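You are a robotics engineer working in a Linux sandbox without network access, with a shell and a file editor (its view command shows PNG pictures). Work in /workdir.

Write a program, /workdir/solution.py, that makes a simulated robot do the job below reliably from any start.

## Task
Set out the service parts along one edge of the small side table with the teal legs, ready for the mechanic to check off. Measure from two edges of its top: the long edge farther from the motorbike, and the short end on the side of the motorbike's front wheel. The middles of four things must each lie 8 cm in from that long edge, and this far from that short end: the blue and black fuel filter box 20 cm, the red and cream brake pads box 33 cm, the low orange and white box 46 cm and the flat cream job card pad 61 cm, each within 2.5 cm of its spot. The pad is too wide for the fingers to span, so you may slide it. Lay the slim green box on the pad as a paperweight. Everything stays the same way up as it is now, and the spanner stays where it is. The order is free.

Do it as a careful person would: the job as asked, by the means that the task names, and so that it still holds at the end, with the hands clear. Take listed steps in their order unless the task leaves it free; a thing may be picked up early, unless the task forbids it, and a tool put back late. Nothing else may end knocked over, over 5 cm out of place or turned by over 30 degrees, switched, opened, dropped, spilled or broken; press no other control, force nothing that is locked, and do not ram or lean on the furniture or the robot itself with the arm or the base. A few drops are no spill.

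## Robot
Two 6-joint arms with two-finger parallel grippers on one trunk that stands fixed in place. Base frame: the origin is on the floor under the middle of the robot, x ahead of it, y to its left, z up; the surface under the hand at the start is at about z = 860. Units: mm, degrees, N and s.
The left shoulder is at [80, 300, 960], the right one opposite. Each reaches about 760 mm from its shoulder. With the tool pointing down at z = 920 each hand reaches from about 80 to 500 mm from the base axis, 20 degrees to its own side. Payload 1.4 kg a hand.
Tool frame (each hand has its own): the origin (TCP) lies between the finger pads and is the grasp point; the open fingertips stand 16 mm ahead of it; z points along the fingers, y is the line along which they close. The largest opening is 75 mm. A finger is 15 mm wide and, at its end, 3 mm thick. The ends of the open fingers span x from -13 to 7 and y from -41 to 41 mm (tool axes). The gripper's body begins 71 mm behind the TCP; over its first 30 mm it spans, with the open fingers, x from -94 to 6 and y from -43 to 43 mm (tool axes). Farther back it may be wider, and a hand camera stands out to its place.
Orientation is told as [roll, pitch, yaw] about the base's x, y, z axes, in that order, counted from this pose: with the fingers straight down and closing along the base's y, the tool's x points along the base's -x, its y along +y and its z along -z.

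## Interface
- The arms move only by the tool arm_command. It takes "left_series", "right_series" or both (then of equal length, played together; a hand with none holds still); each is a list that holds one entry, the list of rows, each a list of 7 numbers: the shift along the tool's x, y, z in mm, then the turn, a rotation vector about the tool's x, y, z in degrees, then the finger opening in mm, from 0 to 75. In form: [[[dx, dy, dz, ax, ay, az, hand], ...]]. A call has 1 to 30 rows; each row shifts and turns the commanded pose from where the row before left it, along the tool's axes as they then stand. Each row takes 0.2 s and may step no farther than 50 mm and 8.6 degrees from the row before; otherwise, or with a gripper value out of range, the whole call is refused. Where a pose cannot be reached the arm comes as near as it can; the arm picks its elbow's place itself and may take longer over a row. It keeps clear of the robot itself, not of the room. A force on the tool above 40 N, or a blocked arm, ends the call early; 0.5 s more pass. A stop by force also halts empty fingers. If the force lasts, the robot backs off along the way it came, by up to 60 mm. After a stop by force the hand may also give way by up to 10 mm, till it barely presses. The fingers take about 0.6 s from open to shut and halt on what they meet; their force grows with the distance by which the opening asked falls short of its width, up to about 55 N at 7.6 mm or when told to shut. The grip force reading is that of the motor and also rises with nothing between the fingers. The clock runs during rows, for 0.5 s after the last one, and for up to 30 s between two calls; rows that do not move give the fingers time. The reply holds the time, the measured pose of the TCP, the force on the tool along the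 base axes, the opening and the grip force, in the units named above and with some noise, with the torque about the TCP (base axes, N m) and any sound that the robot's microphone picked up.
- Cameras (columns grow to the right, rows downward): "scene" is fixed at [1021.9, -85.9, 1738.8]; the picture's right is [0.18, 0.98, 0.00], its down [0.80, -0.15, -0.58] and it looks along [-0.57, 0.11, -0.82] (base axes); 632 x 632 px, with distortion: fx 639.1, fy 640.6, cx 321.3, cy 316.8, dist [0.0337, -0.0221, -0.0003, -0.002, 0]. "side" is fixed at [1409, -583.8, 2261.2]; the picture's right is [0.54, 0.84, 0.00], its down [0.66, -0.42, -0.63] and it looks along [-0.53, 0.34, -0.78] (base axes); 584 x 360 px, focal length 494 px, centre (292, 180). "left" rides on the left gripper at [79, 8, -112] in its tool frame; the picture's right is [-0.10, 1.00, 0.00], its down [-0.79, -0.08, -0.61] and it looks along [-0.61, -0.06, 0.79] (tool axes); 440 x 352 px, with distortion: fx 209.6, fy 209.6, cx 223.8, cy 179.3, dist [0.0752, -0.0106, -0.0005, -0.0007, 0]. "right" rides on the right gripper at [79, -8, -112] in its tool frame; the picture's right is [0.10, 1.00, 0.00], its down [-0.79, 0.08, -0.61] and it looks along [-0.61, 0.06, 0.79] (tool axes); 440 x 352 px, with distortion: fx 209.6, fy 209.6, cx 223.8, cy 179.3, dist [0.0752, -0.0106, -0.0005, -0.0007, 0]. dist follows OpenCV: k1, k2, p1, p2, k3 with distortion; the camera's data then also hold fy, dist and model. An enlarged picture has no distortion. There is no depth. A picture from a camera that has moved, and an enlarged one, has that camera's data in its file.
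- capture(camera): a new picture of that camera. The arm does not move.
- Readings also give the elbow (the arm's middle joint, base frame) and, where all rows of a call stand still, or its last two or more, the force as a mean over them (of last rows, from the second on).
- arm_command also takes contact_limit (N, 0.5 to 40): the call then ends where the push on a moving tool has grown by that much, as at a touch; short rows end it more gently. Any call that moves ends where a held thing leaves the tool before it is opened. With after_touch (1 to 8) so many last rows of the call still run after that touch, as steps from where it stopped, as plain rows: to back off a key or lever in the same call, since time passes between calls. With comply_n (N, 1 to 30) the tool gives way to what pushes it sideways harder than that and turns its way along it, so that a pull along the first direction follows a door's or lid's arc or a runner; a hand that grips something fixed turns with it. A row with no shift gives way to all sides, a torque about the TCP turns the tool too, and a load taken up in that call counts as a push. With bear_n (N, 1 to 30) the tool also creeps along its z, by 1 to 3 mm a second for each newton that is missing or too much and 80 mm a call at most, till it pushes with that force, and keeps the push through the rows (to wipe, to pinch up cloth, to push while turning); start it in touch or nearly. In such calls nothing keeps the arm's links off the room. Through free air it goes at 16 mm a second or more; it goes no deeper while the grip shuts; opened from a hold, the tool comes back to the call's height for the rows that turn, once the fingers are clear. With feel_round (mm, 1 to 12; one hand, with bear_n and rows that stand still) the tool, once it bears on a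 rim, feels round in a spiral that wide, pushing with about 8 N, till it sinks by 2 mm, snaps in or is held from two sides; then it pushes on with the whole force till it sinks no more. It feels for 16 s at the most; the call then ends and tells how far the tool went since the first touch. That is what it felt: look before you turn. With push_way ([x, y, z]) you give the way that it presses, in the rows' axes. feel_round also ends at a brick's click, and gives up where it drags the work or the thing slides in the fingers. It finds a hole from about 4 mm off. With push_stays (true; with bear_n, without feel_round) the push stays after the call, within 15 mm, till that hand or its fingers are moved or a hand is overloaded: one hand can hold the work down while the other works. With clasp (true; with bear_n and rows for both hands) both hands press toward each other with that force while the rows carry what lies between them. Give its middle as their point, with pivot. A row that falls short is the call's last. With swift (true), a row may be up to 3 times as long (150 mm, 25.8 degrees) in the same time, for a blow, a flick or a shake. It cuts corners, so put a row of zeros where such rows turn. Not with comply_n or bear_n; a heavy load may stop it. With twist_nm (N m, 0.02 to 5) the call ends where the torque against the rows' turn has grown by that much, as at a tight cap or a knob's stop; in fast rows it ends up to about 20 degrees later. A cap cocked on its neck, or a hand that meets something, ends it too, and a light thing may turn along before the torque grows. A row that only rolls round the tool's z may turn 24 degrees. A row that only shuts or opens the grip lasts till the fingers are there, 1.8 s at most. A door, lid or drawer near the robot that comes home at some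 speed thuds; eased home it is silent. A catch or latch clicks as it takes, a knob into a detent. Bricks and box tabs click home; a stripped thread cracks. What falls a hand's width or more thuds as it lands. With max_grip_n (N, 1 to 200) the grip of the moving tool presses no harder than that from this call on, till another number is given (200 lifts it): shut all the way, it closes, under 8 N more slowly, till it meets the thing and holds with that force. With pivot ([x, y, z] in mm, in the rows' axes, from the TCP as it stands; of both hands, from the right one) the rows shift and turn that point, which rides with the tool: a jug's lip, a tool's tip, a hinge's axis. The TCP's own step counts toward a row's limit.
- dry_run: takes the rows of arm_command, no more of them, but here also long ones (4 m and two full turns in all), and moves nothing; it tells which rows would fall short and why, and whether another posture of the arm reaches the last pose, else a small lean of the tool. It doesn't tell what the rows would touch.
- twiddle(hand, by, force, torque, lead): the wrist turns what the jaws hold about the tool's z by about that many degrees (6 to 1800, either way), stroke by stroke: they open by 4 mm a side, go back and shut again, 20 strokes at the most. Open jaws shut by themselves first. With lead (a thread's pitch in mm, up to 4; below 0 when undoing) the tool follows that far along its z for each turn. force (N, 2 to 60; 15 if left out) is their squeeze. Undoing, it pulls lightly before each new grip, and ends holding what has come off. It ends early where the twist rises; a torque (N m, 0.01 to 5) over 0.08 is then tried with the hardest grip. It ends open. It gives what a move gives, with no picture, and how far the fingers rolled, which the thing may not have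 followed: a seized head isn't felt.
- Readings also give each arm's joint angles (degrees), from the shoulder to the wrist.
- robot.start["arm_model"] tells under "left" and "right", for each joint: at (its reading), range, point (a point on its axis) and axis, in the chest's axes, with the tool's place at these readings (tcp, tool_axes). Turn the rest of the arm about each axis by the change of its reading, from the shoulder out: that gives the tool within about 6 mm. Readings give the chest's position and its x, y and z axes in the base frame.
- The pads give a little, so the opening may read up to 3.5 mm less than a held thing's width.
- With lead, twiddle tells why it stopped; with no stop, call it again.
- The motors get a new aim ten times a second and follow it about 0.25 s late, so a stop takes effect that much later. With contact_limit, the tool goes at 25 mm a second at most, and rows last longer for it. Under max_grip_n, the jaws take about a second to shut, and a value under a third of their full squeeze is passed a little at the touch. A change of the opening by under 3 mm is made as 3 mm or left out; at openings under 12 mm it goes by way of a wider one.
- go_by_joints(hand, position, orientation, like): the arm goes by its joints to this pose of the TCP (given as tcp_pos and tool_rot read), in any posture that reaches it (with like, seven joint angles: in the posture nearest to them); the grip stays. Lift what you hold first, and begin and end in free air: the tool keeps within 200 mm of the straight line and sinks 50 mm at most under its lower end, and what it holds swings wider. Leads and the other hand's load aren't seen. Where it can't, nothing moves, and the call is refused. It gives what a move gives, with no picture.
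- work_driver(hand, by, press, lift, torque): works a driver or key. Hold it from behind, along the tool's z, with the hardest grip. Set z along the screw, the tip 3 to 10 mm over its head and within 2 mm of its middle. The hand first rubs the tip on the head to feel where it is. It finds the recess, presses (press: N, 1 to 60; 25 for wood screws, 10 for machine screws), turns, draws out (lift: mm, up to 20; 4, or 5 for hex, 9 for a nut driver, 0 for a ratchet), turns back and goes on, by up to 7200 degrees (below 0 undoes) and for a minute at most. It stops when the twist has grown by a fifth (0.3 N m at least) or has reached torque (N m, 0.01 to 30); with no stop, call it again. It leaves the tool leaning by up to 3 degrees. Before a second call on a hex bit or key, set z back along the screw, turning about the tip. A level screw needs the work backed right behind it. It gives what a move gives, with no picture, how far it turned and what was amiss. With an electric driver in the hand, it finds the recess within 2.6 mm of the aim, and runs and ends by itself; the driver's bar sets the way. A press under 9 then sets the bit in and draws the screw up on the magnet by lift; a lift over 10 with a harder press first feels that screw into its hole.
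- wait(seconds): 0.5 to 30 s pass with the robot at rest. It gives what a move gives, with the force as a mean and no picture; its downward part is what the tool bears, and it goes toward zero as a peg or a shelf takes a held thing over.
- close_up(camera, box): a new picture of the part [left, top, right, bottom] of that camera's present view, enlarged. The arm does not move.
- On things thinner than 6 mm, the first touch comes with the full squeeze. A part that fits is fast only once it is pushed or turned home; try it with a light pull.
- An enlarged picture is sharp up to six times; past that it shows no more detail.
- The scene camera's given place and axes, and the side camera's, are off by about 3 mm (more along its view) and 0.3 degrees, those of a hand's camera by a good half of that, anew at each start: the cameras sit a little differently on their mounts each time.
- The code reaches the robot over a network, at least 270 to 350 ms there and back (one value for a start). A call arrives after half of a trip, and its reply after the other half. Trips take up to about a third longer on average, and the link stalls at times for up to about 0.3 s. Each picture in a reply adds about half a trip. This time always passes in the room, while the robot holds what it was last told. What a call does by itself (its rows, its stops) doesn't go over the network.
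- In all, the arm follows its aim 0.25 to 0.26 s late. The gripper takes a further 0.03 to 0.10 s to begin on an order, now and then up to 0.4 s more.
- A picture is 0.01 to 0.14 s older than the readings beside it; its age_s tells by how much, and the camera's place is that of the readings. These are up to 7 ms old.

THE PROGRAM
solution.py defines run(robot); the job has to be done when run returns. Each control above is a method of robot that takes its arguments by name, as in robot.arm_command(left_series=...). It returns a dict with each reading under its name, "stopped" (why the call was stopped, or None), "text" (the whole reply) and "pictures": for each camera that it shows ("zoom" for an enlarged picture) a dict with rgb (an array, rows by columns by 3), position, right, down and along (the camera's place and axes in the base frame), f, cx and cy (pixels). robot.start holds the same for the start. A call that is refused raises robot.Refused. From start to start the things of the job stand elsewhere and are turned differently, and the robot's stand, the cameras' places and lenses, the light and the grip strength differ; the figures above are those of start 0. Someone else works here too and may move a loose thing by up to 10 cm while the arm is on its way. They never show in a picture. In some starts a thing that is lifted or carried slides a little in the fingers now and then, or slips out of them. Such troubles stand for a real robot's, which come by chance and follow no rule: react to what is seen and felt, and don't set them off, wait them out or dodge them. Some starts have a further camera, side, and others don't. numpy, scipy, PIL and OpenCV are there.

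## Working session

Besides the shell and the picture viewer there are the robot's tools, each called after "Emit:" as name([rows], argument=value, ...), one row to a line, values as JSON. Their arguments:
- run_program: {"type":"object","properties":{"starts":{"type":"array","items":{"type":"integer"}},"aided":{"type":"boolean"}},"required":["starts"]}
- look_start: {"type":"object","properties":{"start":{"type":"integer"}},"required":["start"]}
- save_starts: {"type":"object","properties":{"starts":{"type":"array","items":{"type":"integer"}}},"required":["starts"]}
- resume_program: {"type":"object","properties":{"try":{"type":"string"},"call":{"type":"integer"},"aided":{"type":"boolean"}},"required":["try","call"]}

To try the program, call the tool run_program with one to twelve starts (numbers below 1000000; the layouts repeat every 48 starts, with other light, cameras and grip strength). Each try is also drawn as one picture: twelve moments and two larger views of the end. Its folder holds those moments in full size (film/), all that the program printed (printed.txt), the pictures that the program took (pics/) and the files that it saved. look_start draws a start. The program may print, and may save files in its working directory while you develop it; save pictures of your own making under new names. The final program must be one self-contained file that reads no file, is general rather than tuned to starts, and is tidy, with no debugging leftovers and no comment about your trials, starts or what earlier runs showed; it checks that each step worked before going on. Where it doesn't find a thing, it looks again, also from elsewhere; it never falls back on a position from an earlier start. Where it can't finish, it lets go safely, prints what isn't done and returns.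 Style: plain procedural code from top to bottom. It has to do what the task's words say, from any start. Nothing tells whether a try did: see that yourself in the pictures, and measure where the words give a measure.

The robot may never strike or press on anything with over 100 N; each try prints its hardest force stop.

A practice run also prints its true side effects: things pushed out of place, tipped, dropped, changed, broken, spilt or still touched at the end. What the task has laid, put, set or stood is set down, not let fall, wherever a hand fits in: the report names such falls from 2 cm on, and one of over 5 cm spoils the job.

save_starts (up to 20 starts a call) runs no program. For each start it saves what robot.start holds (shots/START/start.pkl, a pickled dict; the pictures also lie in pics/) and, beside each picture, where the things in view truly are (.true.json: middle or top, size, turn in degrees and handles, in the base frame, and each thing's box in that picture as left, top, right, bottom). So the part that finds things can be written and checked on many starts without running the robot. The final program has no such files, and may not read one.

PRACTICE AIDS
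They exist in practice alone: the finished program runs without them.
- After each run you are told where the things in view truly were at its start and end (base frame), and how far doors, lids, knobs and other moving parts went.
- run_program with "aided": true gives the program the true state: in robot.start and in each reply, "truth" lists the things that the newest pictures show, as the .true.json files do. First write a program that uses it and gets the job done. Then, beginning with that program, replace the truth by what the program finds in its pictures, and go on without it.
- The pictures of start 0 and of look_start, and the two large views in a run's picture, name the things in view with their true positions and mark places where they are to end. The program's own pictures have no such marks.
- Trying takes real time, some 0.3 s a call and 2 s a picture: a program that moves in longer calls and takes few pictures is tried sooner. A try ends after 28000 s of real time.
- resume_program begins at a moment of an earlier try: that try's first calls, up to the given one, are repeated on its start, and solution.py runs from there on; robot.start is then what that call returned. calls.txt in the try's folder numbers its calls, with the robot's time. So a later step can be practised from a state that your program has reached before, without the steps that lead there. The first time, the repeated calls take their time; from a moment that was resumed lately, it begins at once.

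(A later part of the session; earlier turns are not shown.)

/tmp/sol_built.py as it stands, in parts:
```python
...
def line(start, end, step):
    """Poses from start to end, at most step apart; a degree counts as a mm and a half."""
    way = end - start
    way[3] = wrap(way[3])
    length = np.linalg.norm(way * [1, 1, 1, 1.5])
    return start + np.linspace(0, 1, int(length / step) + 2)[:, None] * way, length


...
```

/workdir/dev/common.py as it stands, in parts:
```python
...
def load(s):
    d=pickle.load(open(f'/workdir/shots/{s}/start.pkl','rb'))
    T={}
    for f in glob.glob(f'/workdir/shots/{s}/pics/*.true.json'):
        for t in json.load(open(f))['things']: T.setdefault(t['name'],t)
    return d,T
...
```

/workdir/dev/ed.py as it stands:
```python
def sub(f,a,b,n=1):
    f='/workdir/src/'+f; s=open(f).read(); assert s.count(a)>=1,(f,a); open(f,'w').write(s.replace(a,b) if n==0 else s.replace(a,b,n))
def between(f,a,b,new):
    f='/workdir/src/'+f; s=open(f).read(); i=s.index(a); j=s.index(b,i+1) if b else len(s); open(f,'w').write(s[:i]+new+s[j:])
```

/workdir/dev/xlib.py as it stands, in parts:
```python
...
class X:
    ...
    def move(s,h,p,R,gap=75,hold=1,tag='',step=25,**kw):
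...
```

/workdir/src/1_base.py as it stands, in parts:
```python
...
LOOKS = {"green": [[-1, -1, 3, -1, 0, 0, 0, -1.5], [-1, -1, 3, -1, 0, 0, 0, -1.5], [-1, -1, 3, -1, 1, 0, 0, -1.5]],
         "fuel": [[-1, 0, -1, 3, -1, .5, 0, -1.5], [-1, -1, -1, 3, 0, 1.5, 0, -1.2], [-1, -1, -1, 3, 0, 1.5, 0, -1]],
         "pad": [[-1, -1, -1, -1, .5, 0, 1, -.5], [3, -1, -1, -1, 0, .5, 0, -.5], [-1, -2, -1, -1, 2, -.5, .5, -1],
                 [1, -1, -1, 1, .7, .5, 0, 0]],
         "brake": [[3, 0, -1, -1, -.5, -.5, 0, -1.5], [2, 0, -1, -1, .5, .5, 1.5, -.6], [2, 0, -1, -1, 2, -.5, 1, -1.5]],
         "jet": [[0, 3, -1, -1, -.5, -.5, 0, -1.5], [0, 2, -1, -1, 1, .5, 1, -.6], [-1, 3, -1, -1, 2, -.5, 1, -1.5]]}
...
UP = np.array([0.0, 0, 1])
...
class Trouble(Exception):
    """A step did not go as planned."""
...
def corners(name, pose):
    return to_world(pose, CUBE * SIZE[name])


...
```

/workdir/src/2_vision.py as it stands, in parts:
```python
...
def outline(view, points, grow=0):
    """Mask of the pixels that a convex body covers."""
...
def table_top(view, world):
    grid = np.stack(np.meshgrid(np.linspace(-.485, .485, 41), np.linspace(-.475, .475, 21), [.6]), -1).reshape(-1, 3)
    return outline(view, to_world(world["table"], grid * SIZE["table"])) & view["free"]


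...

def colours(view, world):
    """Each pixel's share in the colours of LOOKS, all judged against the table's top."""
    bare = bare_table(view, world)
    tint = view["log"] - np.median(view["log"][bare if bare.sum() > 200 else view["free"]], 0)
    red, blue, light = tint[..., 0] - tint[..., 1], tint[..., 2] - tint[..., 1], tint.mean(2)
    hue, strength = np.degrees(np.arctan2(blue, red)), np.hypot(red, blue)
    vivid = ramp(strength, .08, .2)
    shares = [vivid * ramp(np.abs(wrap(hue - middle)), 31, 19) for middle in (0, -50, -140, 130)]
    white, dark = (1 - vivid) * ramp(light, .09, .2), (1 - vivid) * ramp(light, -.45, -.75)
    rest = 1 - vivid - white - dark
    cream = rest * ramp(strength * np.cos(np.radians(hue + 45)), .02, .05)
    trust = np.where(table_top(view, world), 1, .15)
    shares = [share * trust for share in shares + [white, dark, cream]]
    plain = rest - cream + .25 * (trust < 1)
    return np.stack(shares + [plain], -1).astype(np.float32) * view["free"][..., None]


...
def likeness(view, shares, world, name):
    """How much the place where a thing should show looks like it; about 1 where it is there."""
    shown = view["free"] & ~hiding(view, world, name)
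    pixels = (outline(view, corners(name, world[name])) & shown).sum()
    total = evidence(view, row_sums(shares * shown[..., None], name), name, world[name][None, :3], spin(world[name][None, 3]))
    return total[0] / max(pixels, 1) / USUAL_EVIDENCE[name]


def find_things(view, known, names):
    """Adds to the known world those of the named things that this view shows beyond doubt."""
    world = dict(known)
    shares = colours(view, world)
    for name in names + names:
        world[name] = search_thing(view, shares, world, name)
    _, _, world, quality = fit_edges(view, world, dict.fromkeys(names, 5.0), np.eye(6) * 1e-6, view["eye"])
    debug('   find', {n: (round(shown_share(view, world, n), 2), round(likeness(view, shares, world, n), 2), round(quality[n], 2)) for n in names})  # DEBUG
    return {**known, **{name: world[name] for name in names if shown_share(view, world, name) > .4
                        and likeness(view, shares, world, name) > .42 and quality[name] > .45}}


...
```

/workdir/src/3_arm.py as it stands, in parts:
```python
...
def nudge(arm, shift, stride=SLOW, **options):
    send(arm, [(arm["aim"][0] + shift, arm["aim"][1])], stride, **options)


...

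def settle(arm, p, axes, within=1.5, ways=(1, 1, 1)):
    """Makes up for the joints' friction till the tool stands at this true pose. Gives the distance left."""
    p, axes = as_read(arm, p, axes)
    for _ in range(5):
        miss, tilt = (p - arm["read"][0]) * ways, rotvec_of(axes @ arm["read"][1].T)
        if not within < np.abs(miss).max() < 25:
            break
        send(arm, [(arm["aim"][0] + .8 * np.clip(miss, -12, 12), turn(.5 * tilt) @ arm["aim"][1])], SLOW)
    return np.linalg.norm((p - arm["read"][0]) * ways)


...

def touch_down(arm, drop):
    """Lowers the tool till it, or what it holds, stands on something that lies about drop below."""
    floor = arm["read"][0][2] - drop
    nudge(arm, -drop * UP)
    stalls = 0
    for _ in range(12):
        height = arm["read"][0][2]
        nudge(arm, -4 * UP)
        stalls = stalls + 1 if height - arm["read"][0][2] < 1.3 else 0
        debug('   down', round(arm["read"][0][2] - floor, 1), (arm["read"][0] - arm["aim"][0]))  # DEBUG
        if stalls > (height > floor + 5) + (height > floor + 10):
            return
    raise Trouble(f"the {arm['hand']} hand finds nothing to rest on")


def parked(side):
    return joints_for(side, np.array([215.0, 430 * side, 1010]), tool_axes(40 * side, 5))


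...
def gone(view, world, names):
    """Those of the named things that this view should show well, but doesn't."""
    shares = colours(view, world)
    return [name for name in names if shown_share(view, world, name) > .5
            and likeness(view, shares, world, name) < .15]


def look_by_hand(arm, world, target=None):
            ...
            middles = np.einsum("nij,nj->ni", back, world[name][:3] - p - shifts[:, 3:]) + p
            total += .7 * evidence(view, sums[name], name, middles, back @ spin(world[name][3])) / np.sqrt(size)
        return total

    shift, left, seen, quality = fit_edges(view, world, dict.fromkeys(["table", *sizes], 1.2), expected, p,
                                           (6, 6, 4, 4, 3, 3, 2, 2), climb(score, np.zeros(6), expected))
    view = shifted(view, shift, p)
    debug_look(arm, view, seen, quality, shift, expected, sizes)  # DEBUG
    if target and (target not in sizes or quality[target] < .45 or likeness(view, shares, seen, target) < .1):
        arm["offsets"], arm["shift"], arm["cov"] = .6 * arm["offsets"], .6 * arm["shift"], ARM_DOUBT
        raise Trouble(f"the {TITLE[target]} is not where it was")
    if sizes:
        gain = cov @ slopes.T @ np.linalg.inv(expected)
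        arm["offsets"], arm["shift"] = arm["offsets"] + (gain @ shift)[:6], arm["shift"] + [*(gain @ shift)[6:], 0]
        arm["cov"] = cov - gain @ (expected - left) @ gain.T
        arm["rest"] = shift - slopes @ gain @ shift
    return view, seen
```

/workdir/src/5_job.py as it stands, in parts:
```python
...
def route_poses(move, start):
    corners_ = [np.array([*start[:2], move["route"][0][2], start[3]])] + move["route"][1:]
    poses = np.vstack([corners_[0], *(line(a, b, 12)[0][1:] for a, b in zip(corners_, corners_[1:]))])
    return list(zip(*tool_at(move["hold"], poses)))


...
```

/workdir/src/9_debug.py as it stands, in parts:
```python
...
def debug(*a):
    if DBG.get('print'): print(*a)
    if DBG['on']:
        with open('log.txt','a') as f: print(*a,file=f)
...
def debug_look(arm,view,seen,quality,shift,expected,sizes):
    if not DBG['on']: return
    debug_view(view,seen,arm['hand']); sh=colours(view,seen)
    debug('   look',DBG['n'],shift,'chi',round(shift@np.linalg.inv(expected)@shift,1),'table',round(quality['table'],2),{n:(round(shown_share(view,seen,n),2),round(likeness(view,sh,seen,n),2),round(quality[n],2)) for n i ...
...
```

```bash
cd /workdir && cat > /tmp/d.py <<'E'
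import glob,re,numpy as np
rows=[]
for f in sorted(glob.glob('runs/01[05]_*/log.txt')+glob.glob('runs/009_*/log.txt')):
    seq=[];name=None
    for l in list(open(f))+['x']:
        if l.startswith('MOVE'): name=' '.join(l.split()[1:6])
        m=re.match(r'\s+down (\S+) \[(.*)\]',l)
        if m: seq.append((float(m[1]),float(m[2].split()[2])))
        elif seq: rows.append((f[5:16],name,seq)); seq=[]
for r in rows: print(r[0],r[1],' '.join(f'{a:.0f}/{b:.0f}' for a,b in r[2]))
E
python3 /tmp/d.py
```

```text
009_start0/ pad slide left lean 15.0 -2/6 -3/10
009_start0/ green carry left lean 52.0 6/5 7/10
009_start0/ jet carry left lean 42.0 4/0 3/3
009_start0/ fuel carry right lean 30.0 3/-1 1/1 0/4
009_start0/ brake carry right lean 52.0 3/-4 1/-3 -0/0
009_start0/ pad slide left lean 30.0 -0/7 -1/11
009_start14 pad slide left lean 15.0 2/12
009_start14 green carry left lean 42.0 1/2 -0/5 0/9
009_start14 fuel carry right lean 15.0 4/1 3/5
009_start14 jet carry right lean 42.0 4/-3 2/-2 1/1
009_start14 brake carry right lean 70.0 3/-7 1/-5 -0/-2
009_start14 brake carry right lean 30.0 0/-2 -0/1
010_start1/ pad slide left lean 15.0 2/11
010_start1/ green carry left lean 42.0 4/3 -0/3 0/8
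010_start1/ jet carry right lean 52.0 4/8
010_start1/ fuel carry right lean 15.0 3/1 0/2 -0/6
010_start1/ brake carry right lean 52.0 5/-1 4/2
010_start2/ pad slide left lean 15.0 -2/8 -2/11
010_start2/ pad slide left lean 15.0 -3/2 -4/5
010_start2/ green carry left lean 42.0 4/4 4/9
010_start2/ jet carry left lean 52.0 3/-0 3/3
010_start2/ fuel carry right lean 30.0 3/0 2/4
010_start2/ brake carry right lean 42.0 7/-0 4/1 4/5
010_start3/ pad slide left lean 30.0 0/12
010_start3/ green carry left lean 42.0 1/2 -0/4 -0/8
010_start3/ jet carry left lean 42.0 4/2 2/3 2/8
010_start3/ fuel carry right lean 52.0 3/-3 -1/-3 -5/-2 -6/0
010_start3/ brake carry right lean 42.0 4/-1 2/1 2/5
010_start3/ brake carry left lean 30.0 7/10 6/12 5/16
010_start4/ pad slide left lean 15.0 1/8
010_start4/ green carry left lean 42.0 4/3 4/7
010_start4/ fuel carry left lean 30.0 3/6
010_start4/ brake carry left lean 70.0 13/7 13/10
010_start4/ pad slide left lean 15.0 1/5 0/9
010_start4/ jet slide left lean 42.0 1/7 -2/8 -2/12
010_start4/ jet slide left lean 42.0 4/4
010_start4/ jet slide left lean 30.0 3/8 3/12
010_start4/ jet carry left lean 42.0 2/0 -0/2 -0/6
010_start5/ pad slide left lean 15.0 -0/10 -1/14
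010_start5/ green carry left lean 42.0 2/0 1/4
010_start5/ jet carry left lean 42.0 2/-3 1/1
010_start5/ brake carry right lean 52.0 8/-4 6/-2 3/-0 2/3
010_start5/ fuel carry right lean 42.0 5/-2 1/-2 1/2
010_start6/ pad slide left lean 15.0 -2/6 -3/10
010_start6/ brake carry right lean 42.0 5/-2 2/-1 1/2
010_start6/ jet carry right lean 52.0 5/-4 5/-0
010_start6/ fuel carry right lean 42.0 4/-2 3/1 2/5
010_start6/ green carry left lean 52.0 0/1 -2/2 -3/5
010_start7/ pad slide left lean 30.0 -1/11
010_start7/ green carry left lean 42.0 3/3 3/7
010_start7/ jet carry left lean 42.0 4/0 4/4
010_start7/ fuel carry right lean 30.0 4/-0 2/1 2/5
010_start7/ brake carry right lean 52.0 12/6 12/9
010_start8/ pad slide left lean 30.0 1/10 0/13
010_start8/ pad slide left lean 15.0 -0/9 -0/13
010_start8/ green carry left lean 52.0 -1/1 -2/4
010_start8/ jet carry left lean 42.0 3/0 0/1 -0/5
010_start8/ fuel carry right lean 30.0 3/0 2/3
010_start8/ brake carry right lean 30.0 4/-2
015_start10 pad press left lean 15.0 -1/5
015_start10 green grip left lean 42.0 3/0 1/3 2/7
015_start10 jet grip left lean 42.0 4/1 2/3 1/6
015_start10 fuel grip right lean 42.0 -0/-4 -2/-2 -4/-0 -5/3
015_start10 brake grip right lean 42.0 3/-1 0/-0 -0/3
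015_start11 pad press left lean 0.0 -2/5 -2/9
015_start11 green grip left lean 42.0 6/5 5/8 4/11
015_start11 jet grip left lean 0.0 4/0 3/3 3/7
015_start11 fuel grip right lean 15.0 1/0 -1/2 -1/6
015_start11 brake grip right lean 70.0 6/1 5/5
015_start12 pad press left lean 15.0 -3/8 -3/11
015_start12 pad press left lean 15.0 -3/5 -3/9
015_start12 pad press left lean 15.0 3/8
015_start12 green grip left lean 42.0 -1/2 -0/7
015_start12 green grip left lean 15.0 6/5 2/5 -0/7 -0/10
015_start12 green grip left lean 15.0 4/4 0/4 -0/7
015_start12 jet grip left lean 52.0 2/-1 -2/-0 -4/2 -4/6
015_start12 fuel grip right lean 15.0 3/1 0/3 -0/6
015_start12 brake grip right lean 42.0 6/-1 3/1 2/4
015_start13 pad press left lean 15.0 2/10
015_start13 pad press left lean 15.0 2/9
015_start13 jet grip left lean 42.0 3/0 2/3 1/6
015_start13 green grip left lean 42.0 2/1 -1/2 -1/6
015_start13 fuel grip right lean 30.0 3/1 0/2 0/6
015_start13 brake grip right lean 52.0 4/-2 4/2
015_start15 pad press left lean 15.0 3/11
015_start15 green grip left lean 42.0 -0/0 -2/2 -3/6
015_start15 jet grip left lean 42.0 2/0 -2/-0 -2/3
015_start15 brake grip right lean 42.0 4/-5 3/-2
015_start15 fuel grip right lean 15.0 2/-3 2/1
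015_start33 pad press left lean 30.0 -2/10 -2/14
015_start33 pad press left lean 30.0 -2/4 -2/8
015_start33 green grip left lean 42.0 5/4 4/8
015_start33 jet grip left lean 52.0 5/-0 5/4
015_start33 fuel grip right lean 30.0 2/1 -1/2 -1/6
015_start33 brake grip right lean 62.0 2/-3 1/-1 0/2
015_start33 brake grip right lean 30.0 24/54 23/57
015_start4/ pad press left lean 15.0 -1/7
015_start4/ green grip left lean 42.0 4/4
015_start4/ jet grip left lean 42.0 4/2 3/5
015_start4/ fuel grip left lean 30.0 2/2
015_start4/ brake grip left lean 70.0 1/-3 -0/0
015_start9/ pad press left lean 15.0 -2/6 -2/10
015_start9/ pad press left lean 15.0 0/8
015_start9/ green grip left lean 0.0 3/4 0/5 -0/9
015_start9/ jet grip left lean 42.0 3/-0 1/2 1/5
015_start9/ fuel grip left lean 30.0 4/4
015_start9/ brake grip right lean 52.0 0/-0 -0/3
```

```bash
cd /workdir && cat > /tmp/e.py <<'E'
import glob,re,numpy as np
ok=[]
for f in sorted(glob.glob('runs/01[05]_*/log.txt')+glob.glob('runs/009_*/log.txt')):
    L=open(f).read().split('\n'); name=None; last=None
    for i,l in enumerate(L):
        if l.startswith('MOVE'): name=l.split()[1]
        if l.startswith('world'): name=None
        if l.startswith('   look') and name:
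            m=re.search(r"'%s': \(([^)]*)\)"%name,l); chi=re.search(r'chi (\S+)',l)[1]
            v=eval(m[1]) if m else None
            if L[i+1].startswith('time'):
                t=next(x for x in L[i+1:] if 'truth-plan' in x or x.startswith('world'))
                print(f[5:16],name,'FAIL',v,'chi',chi,t[:70])
            elif v: ok.append((v[1],v[2],float(chi),name,f[5:16]))
print(len(ok)); print(sorted(ok)[:15]); print(sorted(ok,key=lambda r:r[1])[:15]); print(sorted(ok,key=lambda r:-r[2])[:10])
E
python3 /tmp/e.py; grep -h "Trying" runs/01[05]*/printed.txt | sort | uniq -c
```

```text
010_start3/ green FAIL (1.03, 0.78, 0.43) chi 13.1       truth-plan green [-32.7 -80.9   0.    0.2   0. ] width 74.9
010_start6/ fuel FAIL (1.02, -0.1, 0.28) chi 11.0       truth-plan fuel [-2.8 60.2  0.   0.4  0. ] width 74.6
015_start10 fuel FAIL (0.83, 0.76, 0.38) chi 5.9       truth-plan fuel [-43.6  -2.6   0.   -1.5   0. ] width 74.8
015_start11 jet FAIL (0.84, -0.15, 0.15) chi 5.4       truth-plan jet [20.5 50.5  0.   3.4  0. ] width 75.0
015_start12 green FAIL (1.04, -0.6, 0.07) chi 5.7       truth-plan green [-28.4 -69.    0.   -3.    0. ] width 74.9
015_start13 green FAIL (1.02, -0.3, 0.08) chi 11.2       truth-plan green [-56.3  34.4   0.    1.7   0. ] width 74.6
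015_start15 jet FAIL (0.82, -0.12, 0.29) chi 17.7       truth-plan jet [30.5 59.2  0.   1.9  0. ] width 74.5
015_start33 pad FAIL (0.85, 0.58, 0.45) chi 0.7       truth-plan pad [ 6.8  3.   0.  -0.2  0. ] width 56.0
015_start33 fuel FAIL (1.03, 1.45, 0.45) chi 3.6       truth-plan fuel [4.4 9.  0.  0.3 0. ] width 74.9
015_start33 brake FAIL (0.78, -0.05, 0.7) chi 1.5       truth-plan brake [ 3.4 10.1  0.   1.2  0. ] width 74.6
015_start33 brake FAIL (0.79, 0.11, 0.81) chi 1.8       truth-plan brake [ 3.4 10.1  0.   1.2  0. ] width 74.6
353
[(0.14, 0.94, 1.9, 'jet', '015_start33'), (0.17, 0.9, 0.8, 'brake', '015_start33'), (0.18, 0.88, 1.4, 'brake', '015_start33'), (0.19, 0.9, 0.7, 'brake', '015_start33'), (0.23, 0.75, 3.1, 'brake', '015_start33'), (0.26, 0.84, 1.7, 'brake', '010_start4/'), (0.27, 0.86, 3.6, 'brake', '015_start11'), (0.27, 0.88, 3.4, 'brake', '015_start4/'), (0.31, 0.83, 4.8, 'brake', '015_start33'), (0.33, 0.66, 1.1, 'brake', '009_start14'), (0.4, 0.82, 3.5, 'brake', '015_start11'), (0.4, 0.85, 1.6, 'brake', '010_start4/'), (0.4, 0.89, 1.0, 'brake', '009_start14'), (0.4, 0.91, 1.0, 'brake', '015_start4/'), (0.44, 0.84, 4.9, 'brake', '015_start4/')]
[(1.28, 0.49, 2.2, 'fuel', '015_start10'), (0.55, 0.49, 3.0, 'pad', '015_start12'), (0.91, 0.5, 1.2, 'pad', '015_start15'), (0.89, 0.53, 0.4, 'pad', '010_start5/'), (1.94, 0.54, 2.1, 'fuel', '010_start8/'), (0.78, 0.54, 3.7, 'jet', '015_start15'), (1.09, 0.55, 1.1, 'pad', '010_start3/'), (0.61, 0.55, 3.3, 'pad', '015_start11'), (2.11, 0.56, 5.2, 'fuel', '015_start10'), (0.91, 0.58, 7.2, 'pad', '010_start4/'), (0.85, 0.59, 2.6, 'pad', '010_start5/'), (0.67, 0.6, 4.0, 'pad', '009_start0/'), (1.05, 0.6, 1.5, 'green', '010_start2/'), (1.0, 0.6, 1.0, 'pad', '010_start5/'), (0.8, 0.6, 0.5, 'pad', '015_start13')]
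[(1.01, 0.84, 19.9, 'green', '009_start0/'), (1.33, 0.83, 13.8, 'brake', '010_start3/'), (0.62, 0.62, 11.2, 'pad', '009_start0/'), (2.04, 0.86, 10.1, 'fuel', '010_start2/'), (1.74, 0.92, 9.5, 'fuel', '010_start6/'), (1.0, 0.75, 8.4, 'green', '009_start0/'), (1.08, 0.81, 8.1, 'fuel', '009_start14'), (2.07, 0.88, 8.1, 'fuel', '010_start7/'), (0.92, 0.61, 7.9, 'pad', '015_start4/'), (1.03, 0.81, 7.6, 'fuel', '010_start1/')]
      2 Trying again: the brake pads box is not where it was
      3 Trying again: the fuel filter box is not where it was
      3 Trying again: the green box is not where it was
      1 Trying again: the job card pad is not where it was
      1 Trying again: the left arm stopped: stopped in row 1 (left hand): the held thing left the tool; the commanded pose is now the measured one
      2 Trying again: the orange and white box is not where it was
      1 Trying again: the right arm stopped: stopped in row 1 (right hand): the force on the tool passed its limit at 40 N (the readings are from after the stop); the commanded pose is now the measured one
```

```bash
cd /workdir && cat > /tmp/ed1.py <<'E'
import sys; sys.path.insert(0,'dev')
from ed import *
sub('2_vision.py','''def colours(view, world):
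    """Each pixel's share in the colours of LOOKS, all judged against the table's top."""''','''def colours(view, world, trusted=()):
    """Each pixel's share in the colours of LOOKS, all judged against the table's top.

    Pixels beyond the table count for little, but for those where the trusted things should be.
    """''')
sub('2_vision.py','''    trust = np.where(table_top(view, world), 1, .15)
''','''    near = np.any([table_top(view, world)] + [outline(view, corners(name, world[name])) for name in trusted], 0)
    trust = np.where(near, 1, .15)
''')
sub('3_arm.py','''    shares = colours(view, world)
    return [name''','''    shares = colours(view, world, names)
    return [name''')
sub('3_arm.py','''    if target and (target not in sizes or quality[target] < .45 or likeness(view, shares, seen, target) < .1):
''','''    if target and (target not in sizes or quality[target] < .45 or gone(view, seen, [target])):
''')
sub('3_arm.py','''def settle(arm''','''def bearing(arm):
    """Whether the tool stands well above its aim, as it does when it rests on something."""
    return arm["read"][0][2] - arm["aim"][0][2] > 15


def settle(arm''')
sub('3_arm.py','''        if not within < np.abs(miss).max() < 25:
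''','''        if bearing(arm):
            miss[2] = max(miss[2], 0)
        if not within < np.abs(miss).max() < 25:
''')
between('3_arm.py','def touch_down','def parked','''def touch_down(arm, drop):
    """Lowers the tool till it, or what it holds, stands on something that lies about drop below, or less."""
    floor, stretches, stalls = arm["read"][0][2] - drop, int(abs(drop) / 13) + 1, 0
    for k, step in enumerate([drop / stretches] * stretches + [4] * 12):
        height = arm["read"][0][2]
        nudge(arm, -step * UP)
        stalls = stalls + 1 if k >= stretches and height - arm["read"][0][2] < 1.3 else 0
        debug('   down', round(arm["read"][0][2] - floor, 1), (arm["read"][0] - arm["aim"][0]))  # DEBUG
        if bearing(arm) or stalls > (height > floor + 5) + (height > floor + 10):
            return
    raise Trouble(f"the {arm['hand']} hand finds nothing to rest on")


''')
sub('9_debug.py','sh=colours(view,seen)','sh=colours(view,seen,list(sizes))')
sub('5_job.py','''    corners_ = [np.array([*start[:2], move["route"][0][2], start[3]])] + move["route"][1:]
    poses = np.vstack([corners_[0], *(line(a, b, 12)[0][1:] for a, b in zip(corners_, corners_[1:]))])''','''    bends = [np.array([*start[:2], move["route"][0][2], start[3]])] + move["route"][1:]
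    poses = np.vstack([bends[0], *(line(a, b, 12)[0][1:] for a, b in zip(bends, bends[1:]))])''')
E
python3 /tmp/ed1.py && dev/build.sh; cat dev/b1.py; ls runs/*/bike2.pkl
```

```text
1495 solution.py
from util import *
S.DBG['print']=True
for f in sorted(glob.glob('/workdir/runs/*/bike2.pkl')):
    v,table,normal,along=pickle.load(open(f,'rb'))
    print(f,S.bike_front(v,table,normal,along)*along)
runs/009_start0/bike2.pkl
runs/009_start14/bike2.pkl
runs/010_start1/bike2.pkl
runs/010_start2/bike2.pkl
runs/010_start3/bike2.pkl
runs/010_start4/bike2.pkl
runs/010_start5/bike2.pkl
runs/010_start6/bike2.pkl
runs/010_start7/bike2.pkl
runs/010_start8/bike2.pkl
runs/012_start4/bike2.pkl
runs/013_start4/bike2.pkl
runs/015_start10/bike2.pkl
runs/015_start11/bike2.pkl
runs/015_start12/bike2.pkl
runs/015_start13/bike2.pkl
runs/015_start15/bike2.pkl
runs/015_start33/bike2.pkl
runs/015_start4/bike2.pkl
runs/015_start9/bike2.pkl
```

Emit:
run_program(starts=[16,18,19,20,21,22,23,24], aided=true)

```text
start 16: the program ran to its end; ended at 421 s after 242 calls; force stops 0; side effects: none; picture: runs/016_start16/film.png
truly, at the start (base frame, mm): job card pad middle [446.0, -27.0, 864.0], turned -90.0 degrees; side table top top [550.0, 50.0, 860.0], turned 90.0 degrees; jet kit box middle [559.0, 61.0, 875.0], turned -138.0 degrees; spark plug box middle [559.0, 230.0, 873.0], turned 165.0 degrees; fuel filter box middle [612.0, -113.0, 885.0], turned 0.0 degrees; brake pads box middle [539.0, -228.0, 902.0], turned -90.0 degrees; 12 mm spanner middle [710.0, -16.0, 863.0], turned -90.0 degrees
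truly, at the end (base frame, mm): job card pad middle [414.0, 263.0, 864.0], turned -91.0 degrees; side table top top [550.0, 50.0, 860.0], turned 90.0 degrees; jet kit box middle [415.0, 110.0, 875.0], turned -91.0 degrees; spark plug box middle [414.0, 266.0, 882.0], turned -180.0 degrees; fuel filter box middle [414.0, -148.0, 885.0], turned -3.0 degrees; brake pads box middle [414.0, -23.0, 902.0], turned -90.0 degrees
All parts are set out.

start 18: the program ran to its end; ended at 452 s after 247 calls; force stops 0; side effects: none; picture: runs/016_start18/film.png
truly, at the start (base frame, mm): job card pad middle [410.0, -1.0, 864.0], turned -90.0 degrees; side table top top [550.0, 50.0, 860.0], turned 90.0 degrees; jet kit box middle [517.0, 29.0, 875.0], turned -76.0 degrees; spark plug box middle [616.0, 233.0, 873.0], turned -119.0 degrees; fuel filter box middle [630.0, 5.0, 885.0], turned 0.0 degrees; brake pads box middle [685.0, -241.0, 902.0], turned -90.0 degrees; 12 mm spanner middle [710.0, -47.0, 863.0], turned -90.0 degrees
truly, at the end (base frame, mm): job card pad middle [416.0, 265.0, 864.0], turned -88.0 degrees; side table top top [550.0, 50.0, 860.0], turned 90.0 degrees; jet kit box middle [416.0, 107.0, 875.0], turned -1.0 degrees; spark plug box middle [416.0, 266.0, 882.0], turned -180.0 degrees; fuel filter box middle [418.0, -152.0, 885.0], turned 1.0 degrees; brake pads box middle [417.0, -21.0, 902.0], turned -179.0 degrees
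Trying again: the job card pad is not where it was
All parts are set out.

start 19: the program ran to its end; ended at 403 s after 213 calls; force stops 0; side effects: none; picture: runs/016_start19/film.png
truly, at the start (base frame, mm): job card pad middle [338.0, 193.0, 864.0], turned -90.0 degrees; side table top top [500.0, 0.0, 860.0], turned 90.0 degrees; jet kit box middle [519.0, 180.0, 875.0], turned -129.0 degrees; spark plug box middle [607.0, 309.0, 873.0], turned -79.0 degrees; fuel filter box middle [600.0, 49.0, 885.0], turned 0.0 degrees; brake pads box middle [542.0, -117.0, 902.0], turned -90.0 degrees; 12 mm spanner middle [660.0, 179.0, 863.0], turned -90.0 degrees
truly, at the end (base frame, mm): job card pad middle [366.0, 207.0, 864.0], turned -91.0 degrees; side table top top [500.0, 0.0, 860.0], turned 90.0 degrees; jet kit box middle [368.0, 60.0, 875.0], turned -179.0 degrees; spark plug box middle [365.0, 205.0, 882.0], turned 0.0 degrees; fuel filter box middle [361.0, -197.0, 885.0], turned -90.0 degrees; brake pads box middle [360.0, -64.0, 902.0], turned -179.0 degrees
All parts are set out.

start 20: the program ran to its end; ended at 403 s after 217 calls; force stops 0; side effects: none; picture: runs/016_start20/film.png
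truly, at the start (base frame, mm): job card pad middle [372.0, -181.0, 864.0], turned -90.0 degrees; side table top top [500.0, 50.0, 860.0], turned 90.0 degrees; jet kit box middle [572.0, -39.0, 875.0], turned 53.0 degrees; spark plug box middle [464.0, 130.0, 873.0], turned -114.0 degrees; fuel filter box middle [479.0, -268.0, 885.0], turned 0.0 degrees; brake pads box middle [561.0, -293.0, 902.0], turned -90.0 degrees; 12 mm spanner middle [660.0, -111.0, 863.0], turned -90.0 degrees
truly, at the end (base frame, mm): job card pad middle [363.0, 259.0, 864.0], turned -90.0 degrees; side table top top [500.0, 50.0, 860.0], turned 90.0 degrees; jet kit box middle [364.0, 114.0, 875.0], turned 90.0 degrees; spark plug box middle [365.0, 257.0, 882.0], turned -91.0 degrees; fuel filter box middle [366.0, -150.0, 885.0], turned 1.0 degrees; brake pads box middle [363.0, -26.0, 902.0], turned -1.0 degrees
Trying again: the right arm stopped: stopped in row 4 (right hand): the held thing left the tool; the commanded pose is now the measured one
All parts are set out.

start 21: the program ran to its end; ended at 371 s after 201 calls; force stops 0; side effects: none; picture: runs/016_start21/film.png
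truly, at the start (base frame, mm): job card pad middle [397.0, 83.0, 864.0], turned -90.0 degrees; side table top top [500.0, 0.0, 860.0], turned 90.0 degrees; jet kit box middle [502.0, 241.0, 875.0], turned -175.0 degrees; spark plug box middle [663.0, 273.0, 873.0], turned -9.0 degrees; fuel filter box middle [581.0, 112.0, 885.0], turned 0.0 degrees; brake pads box middle [610.0, -131.0, 902.0], turned -90.0 degrees; 12 mm spanner middle [660.0, 136.0, 863.0], turned -90.0 degrees
truly, at the end (base frame, mm): job card pad middle [368.0, 211.0, 864.0], turned -90.0 degrees; side table top top [500.0, 0.0, 860.0], turned 90.0 degrees; jet kit box middle [367.0, 59.0, 875.0], turned -174.0 degrees; spark plug box middle [369.0, 207.0, 882.0], turned 1.0 degrees; fuel filter box middle [368.0, -206.0, 885.0], turned -88.0 degrees; brake pads box middle [368.0, -66.0, 902.0], turned -179.0 degrees
Trying again: the green box is not where it was
All parts are set out.

start 22: the program ran to its end; ended at 343 s after 184 calls; force stops 0; side effects: none; picture: runs/016_start22/film.png
truly, at the start (base frame, mm): job card pad middle [384.0, 32.0, 864.0], turned -90.0 degrees; side table top top [500.0, 50.0, 860.0], turned 90.0 degrees; jet kit box middle [535.0, -26.0, 875.0], turned -81.0 degrees; spark plug box middle [463.0, 180.0, 873.0], turned 92.0 degrees; fuel filter box middle [391.0, -210.0, 885.0], turned 0.0 degrees; brake pads box middle [601.0, -240.0, 902.0], turned -90.0 degrees; 12 mm spanner middle [660.0, -94.0, 863.0], turned -90.0 degrees
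truly, at the end (base frame, mm): job card pad middle [364.0, 260.0, 864.0], turned -90.0 degrees; side table top top [500.0, 50.0, 860.0], turned 90.0 degrees; jet kit box middle [364.0, 110.0, 875.0], turned -1.0 degrees; spark plug box middle [364.0, 264.0, 882.0], turned 91.0 degrees; fuel filter box middle [362.0, -150.0, 885.0], turned 0.0 degrees; brake pads box middle [359.0, -18.0, 902.0], turned -178.0 degrees
All parts are set out.

start 23: the program ran to its end; ended at 395 s after 212 calls; force stops 0; side effects: none; picture: runs/016_start23/film.png
truly, at the start (base frame, mm): job card pad middle [429.0, -79.0, 864.0], turned -90.0 degrees; side table top top [550.0, 50.0, 860.0], turned 90.0 degrees; jet kit box middle [527.0, 135.0, 875.0], turned -5.0 degrees; spark plug box middle [685.0, 166.0, 873.0], turned -148.0 degrees; fuel filter box middle [590.0, -201.0, 885.0], turned 0.0 degrees; brake pads box middle [699.0, -183.0, 902.0], turned -90.0 degrees; 12 mm spanner middle [710.0, -11.0, 863.0], turned -90.0 degrees
truly, at the end (base frame, mm): job card pad middle [407.0, 257.0, 864.0], turned -90.0 degrees; side table top top [550.0, 50.0, 860.0], turned 90.0 degrees; jet kit box middle [414.0, 110.0, 875.0], turned 0.0 degrees; spark plug box middle [408.0, 255.0, 882.0], turned -135.0 degrees; fuel filter box middle [413.0, -155.0, 885.0], turned 0.0 degrees; brake pads box middle [418.0, -26.0, 902.0], turned -177.0 degrees
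Trying again: the job card pad is not where it was
All parts are set out.

start 24: the program ran to its end; ended at 348 s after 181 calls; force stops 0; side effects: none; picture: runs/016_start24/film.png
truly, at the start (base frame, mm): job card pad middle [388.0, 109.0, 864.0], turned -90.0 degrees; side table top top [550.0, 50.0, 860.0], turned 90.0 degrees; jet kit box middle [613.0, 296.0, 875.0], turned 132.0 degrees; spark plug box middle [454.0, 384.0, 873.0], turned -148.0 degrees; fuel filter box middle [668.0, 37.0, 885.0], turned 0.0 degrees; brake pads box middle [520.0, -67.0, 902.0], turned -90.0 degrees; 12 mm spanner middle [710.0, 211.0, 863.0], turned -90.0 degrees
truly, at the end (base frame, mm): job card pad middle [419.0, 256.0, 864.0], turned -89.0 degrees; side table top top [550.0, 50.0, 860.0], turned 90.0 degrees; jet kit box middle [416.0, 107.0, 875.0], turned 180.0 degrees; spark plug box middle [421.0, 257.0, 882.0], turned -179.0 degrees; fuel filter box middle [419.0, -150.0, 885.0], turned 2.0 degrees; brake pads box middle [412.0, -16.0, 902.0], turned -90.0 degrees
All parts are set out.
```

```bash
cd /workdir && for d in runs/016_*; do echo $d; grep -E "^table" $d/log.txt | sed -E "s/array//g; s/'//g" | cut -c1-260; grep seen-truth $d/log.txt | sed -n '1p;$p' | sed -E "s/array//g; s/'//g"; done; python3 - <<'E'
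import json,glob
f=sorted(glob.glob('/workdir/shots/0/pics/*scene*.true.json'))[0]
print(json.dumps(json.load(open(f)))[:2500])
E
```

```text
runs/016_start16
table [542.1  57.2 840.   89.7] {scene: ([-0.1,  0.1, -0. ,  0.1,  0.3,  4.8]), side: ([ 0.1, -0.2, -0.4, -5.1,  4.8, -1.2])} {fuel: ([ 414.9, -142. ]), brake: ([415.7, -12. ]), jet: ([416.4, 118. ]), pad: ([417.3, 268. ])}
   seen-truth {pad: ([ 3.,  8., -0.]), jet: ([3., 7., 1.]), green: ([ 4.,  7., -0.]), fuel: ([ 2.,  8., -0.]), brake: ([ 0.,  7., -1.])} tipped []
   seen-truth {pad: ([ 4.,  7., -0.]), jet: ([ 3.,  9., -1.]), green: ([5., 7., 0.]), fuel: ([-0.,  7.,  2.]), brake: ([ 1.,  8., -0.])} tipped []
runs/016_start18
table [540.9  50.5 840.   89.9] {scene: ([ 0.1,  0.2, -0. ,  0.1, -0.1,  0.8]), side: ([  0.3,  -0.4,  -0.4,  -4.9, -10.5,  -0.1])} {fuel: ([ 414.5, -149.3]), brake: ([414.8, -19.3]), jet: ([415.1, 110.7]), pad: ([415.4, 260.7])}
   seen-truth {pad: ([ 2., -1., -0.]), jet: ([ 2., -1., -0.]), green: ([ 1., -2., -1.]), fuel: ([ 1., -1., -2.]), brake: ([ 2.,  0., -0.])} tipped []
   seen-truth {pad: ([ 2., -2., -0.]), jet: ([ 0., -0.,  1.]), green: ([ 3., -2., -3.]), fuel: ([ 1., -0., -2.]), brake: ([ 0.,  1., -1.])} tipped []
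runs/016_start19
table [494.6   0.2 840.   90.6] {scene: ([ 0.3, -0.1,  0. ,  0. , -0.2,  1.7]), side: ([ 0.1, -0.1,  0.3,  1.9,  1.1,  1.7])} {fuel: ([ 370.8, -201.2]), brake: ([369.4, -71.2]), jet: ([368. ,  58.8]), pad: ([366.4, 208.8])}
   seen-truth {pad: ([ 3., -2.,  1.]), jet: ([ 3., -1., -0.]), green: ([1., 0., 1.]), fuel: ([ 4., -1.,  0.]), brake: ([5., 0., 1.])} tipped []
   seen-truth {pad: ([ 3., -2.,  1.]), jet: ([ 4., -2., -1.]), green: ([ 2., -3., -1.]), fuel: ([ 4., -2.,  1.]), brake: ([ 4., -3.,  0.])} tipped []
runs/016_start20
table [482.4  47.9 840.   90. ] {scene: ([-0.1,  0.1, -0. , -0.1,  0. ,  0.8]), side: ([-0.1, -0.1, -0.1, -6.4,  5.7,  0.3])} {fuel: ([ 356.4, -152.1]), brake: ([356.4, -22.1]), jet: ([356.4, 107.9]), pad: ([356.4, 257.9])}
   seen-truth {pad: ([-8., -3.,  0.]), jet: ([-7., -2.,  1.]), green: ([-9., -2., -1.]), fuel: ([-6., -3., -0.]), brake: ([-7., -2.,  1.])} tipped []
   seen-truth {pad: ([-9., -3., -0.]), jet: ([-8., -2.,  0.]), green: ([-9., -2.,  1.]), fuel: ([-8., -3., -0.]), brake: ([-8., -2.,  0.])} tipped []
runs/016_start21
table [489.9  -1.5 840.   90.2] {scene: ([-0. ,  0. , -0. ,  0. ,  0. , -1.4]), side: ([ 0.1,  0.1,  0.5, -1.4, -3.2,  0.6])} {fuel: ([ 364.5, -202. ]), brake: ([364.1, -72. ]), jet: ([363.7,  58. ]), pad: ([363.2, 208. ])}
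   seen-truth {pad: ([ 1., -4.,  0.]), jet: ([-0., -3., -2.]), green: ([-0., -3., -1.]), fuel: ([ 1., -3., -3.]), brake: ([ 2., -3.,  1.])} tipped []
   seen-truth {pad: ([ 1., -5.,  1.]), jet: ([-1., -3.,  0.]), green: ([ 2., -7., -4.]), fuel: ([ 4., -2.,  2.]), brake: ([ 1., -3., -0.])} tipped []
runs/016_start22
table [491.2  50.  840.   90. ] {scene: ([ 0.2, -0.2,  0. , -0.1, -0.1, -0.8]), side: ([ 0.2, -0.2,  0. , -1.1, -9.5,  0.3])} {fuel: ([ 365.1, -150. ]), brake: ([365.2, -20. ]), jet: ([365.2, 110. ]), pad: ([365.3, 260. ])}
   seen-truth {pad: ([ 2., -1., -0.]), jet: ([ 2., -1., -0.]), green: ([ 3., -2.,  2.]), fuel: ([ 3., -1., -1.]), brake: ([ 3.,  1., -0.])} tipped []
   seen-truth {pad: ([ 2., -2., -0.]), jet: ([ 3., -0., -1.]), green: ([ 4., -3.,  3.]), fuel: ([ 2., -0., -2.]), brake: ([ 1.,  1., -0.])} tipped []
runs/016_start23
table [537.   47.9 840.   90. ] {scene: ([-0.3, -0.3, -0. , -0. ,  0.2,  6.2]), side: ([ 0.2, -0.2, -0. , -6.2, -7. , -0.3])} {fuel: ([ 411., -152.]), brake: ([411., -22.]), jet: ([411., 108.]), pad: ([411., 258.])}
   seen-truth {pad: ([-1., -1., -0.]), jet: ([-1., -1., -0.]), green: ([-3., -2., -1.]), fuel: ([0., 2., 2.]), brake: ([-4., -2., -1.])} tipped []
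   seen-truth {pad: ([-1., -2.,  0.]), jet: ([-2., -2.,  0.]), green: ([-1., -0.,  2.]), fuel: ([-3., -1.,  0.]), brake: ([-2., -2., -0.])} tipped []
runs/016_start24
table [540.7  54.2 840.   90.2] {scene: ([ 0.2, -0.6,  0. , -0.2,  0. ,  1.1]), side: ([-0. , -0.2,  0.2,  1.7, 10.6, -1.9])} {fuel: ([ 415.6, -146.3]), brake: ([415. , -16.3]), jet: ([414.5, 113.7]), pad: ([413.8, 263.7])}
   seen-truth {pad: ([1., 2., 0.]), jet: ([ 1.,  3., -0.]), green: ([ 0.,  3., -1.]), fuel: ([ 1.,  2., -0.]), brake: ([0., 4., 0.])} tipped []
   seen-truth {pad: ([ 0.,  2., -0.]), jet: ([ 2.,  3., -1.]), green: ([ 0.,  2., -2.]), fuel: ([3., 3., 0.]), brake: ([ 1.,  1., -0.])} tipped []
{"time_s": 0.0, "things": [{"name": "job card pad", "centre": [382.0, 1.0, 864.0], "size": [127.0, 90.0, 9.0], "yaw": -90.0, "tilt": 0, "foot_top_z": [860.0, 869.0], "box": [262, 276, 345, 331]}, {"name": "side table top", "top": [550.0, 0.0, 860.0], "size": [700.0, 340.0], "yaw": 90.0}, {"name": "jet kit box", "centre": [509.0, 58.0, 875.0], "size": [80.0, 60.0, 30.0], "yaw": 164.0, "tilt": 0, "foot_top_z": [860.0, 890.0], "box": [329, 330, 372, 386]}, {"name": "spark plug box", "centre": [644.0, 261.0, 873.0], "size": [90.0, 26.0, 26.0], "yaw": 63.0, "tilt": 0, "foot_top_z": [860.0, 886.0], "box": [471, 395, 537, 433]}, {"name": "fuel filter box", "centre": [597.0, -151.0, 885.0], "size": [100.0, 50.0, 50.0], "yaw": 0.0, "tilt": 0, "foot_top_z": [860.0, 910.0], "box": [200, 386, 245, 469]}, {"name": "brake pads box", "centre": [570.0, -294.0, 902.0], "size": [100.0, 30.0, 85.0], "yaw": -90.0, "tilt": 0, "foot_top_z": [860.0, 945.0], "box": [72, 392, 161, 449]}, {"name": "12 mm spanner", "centre": [680.0, 1.0, 863.0], "size": [184.0, 23.0, 5.0], "yaw": -90.0, "tilt": 0, "foot_top_z": [860.0, 865.0], "box":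 [272, 450, 400, 486]}]}
```

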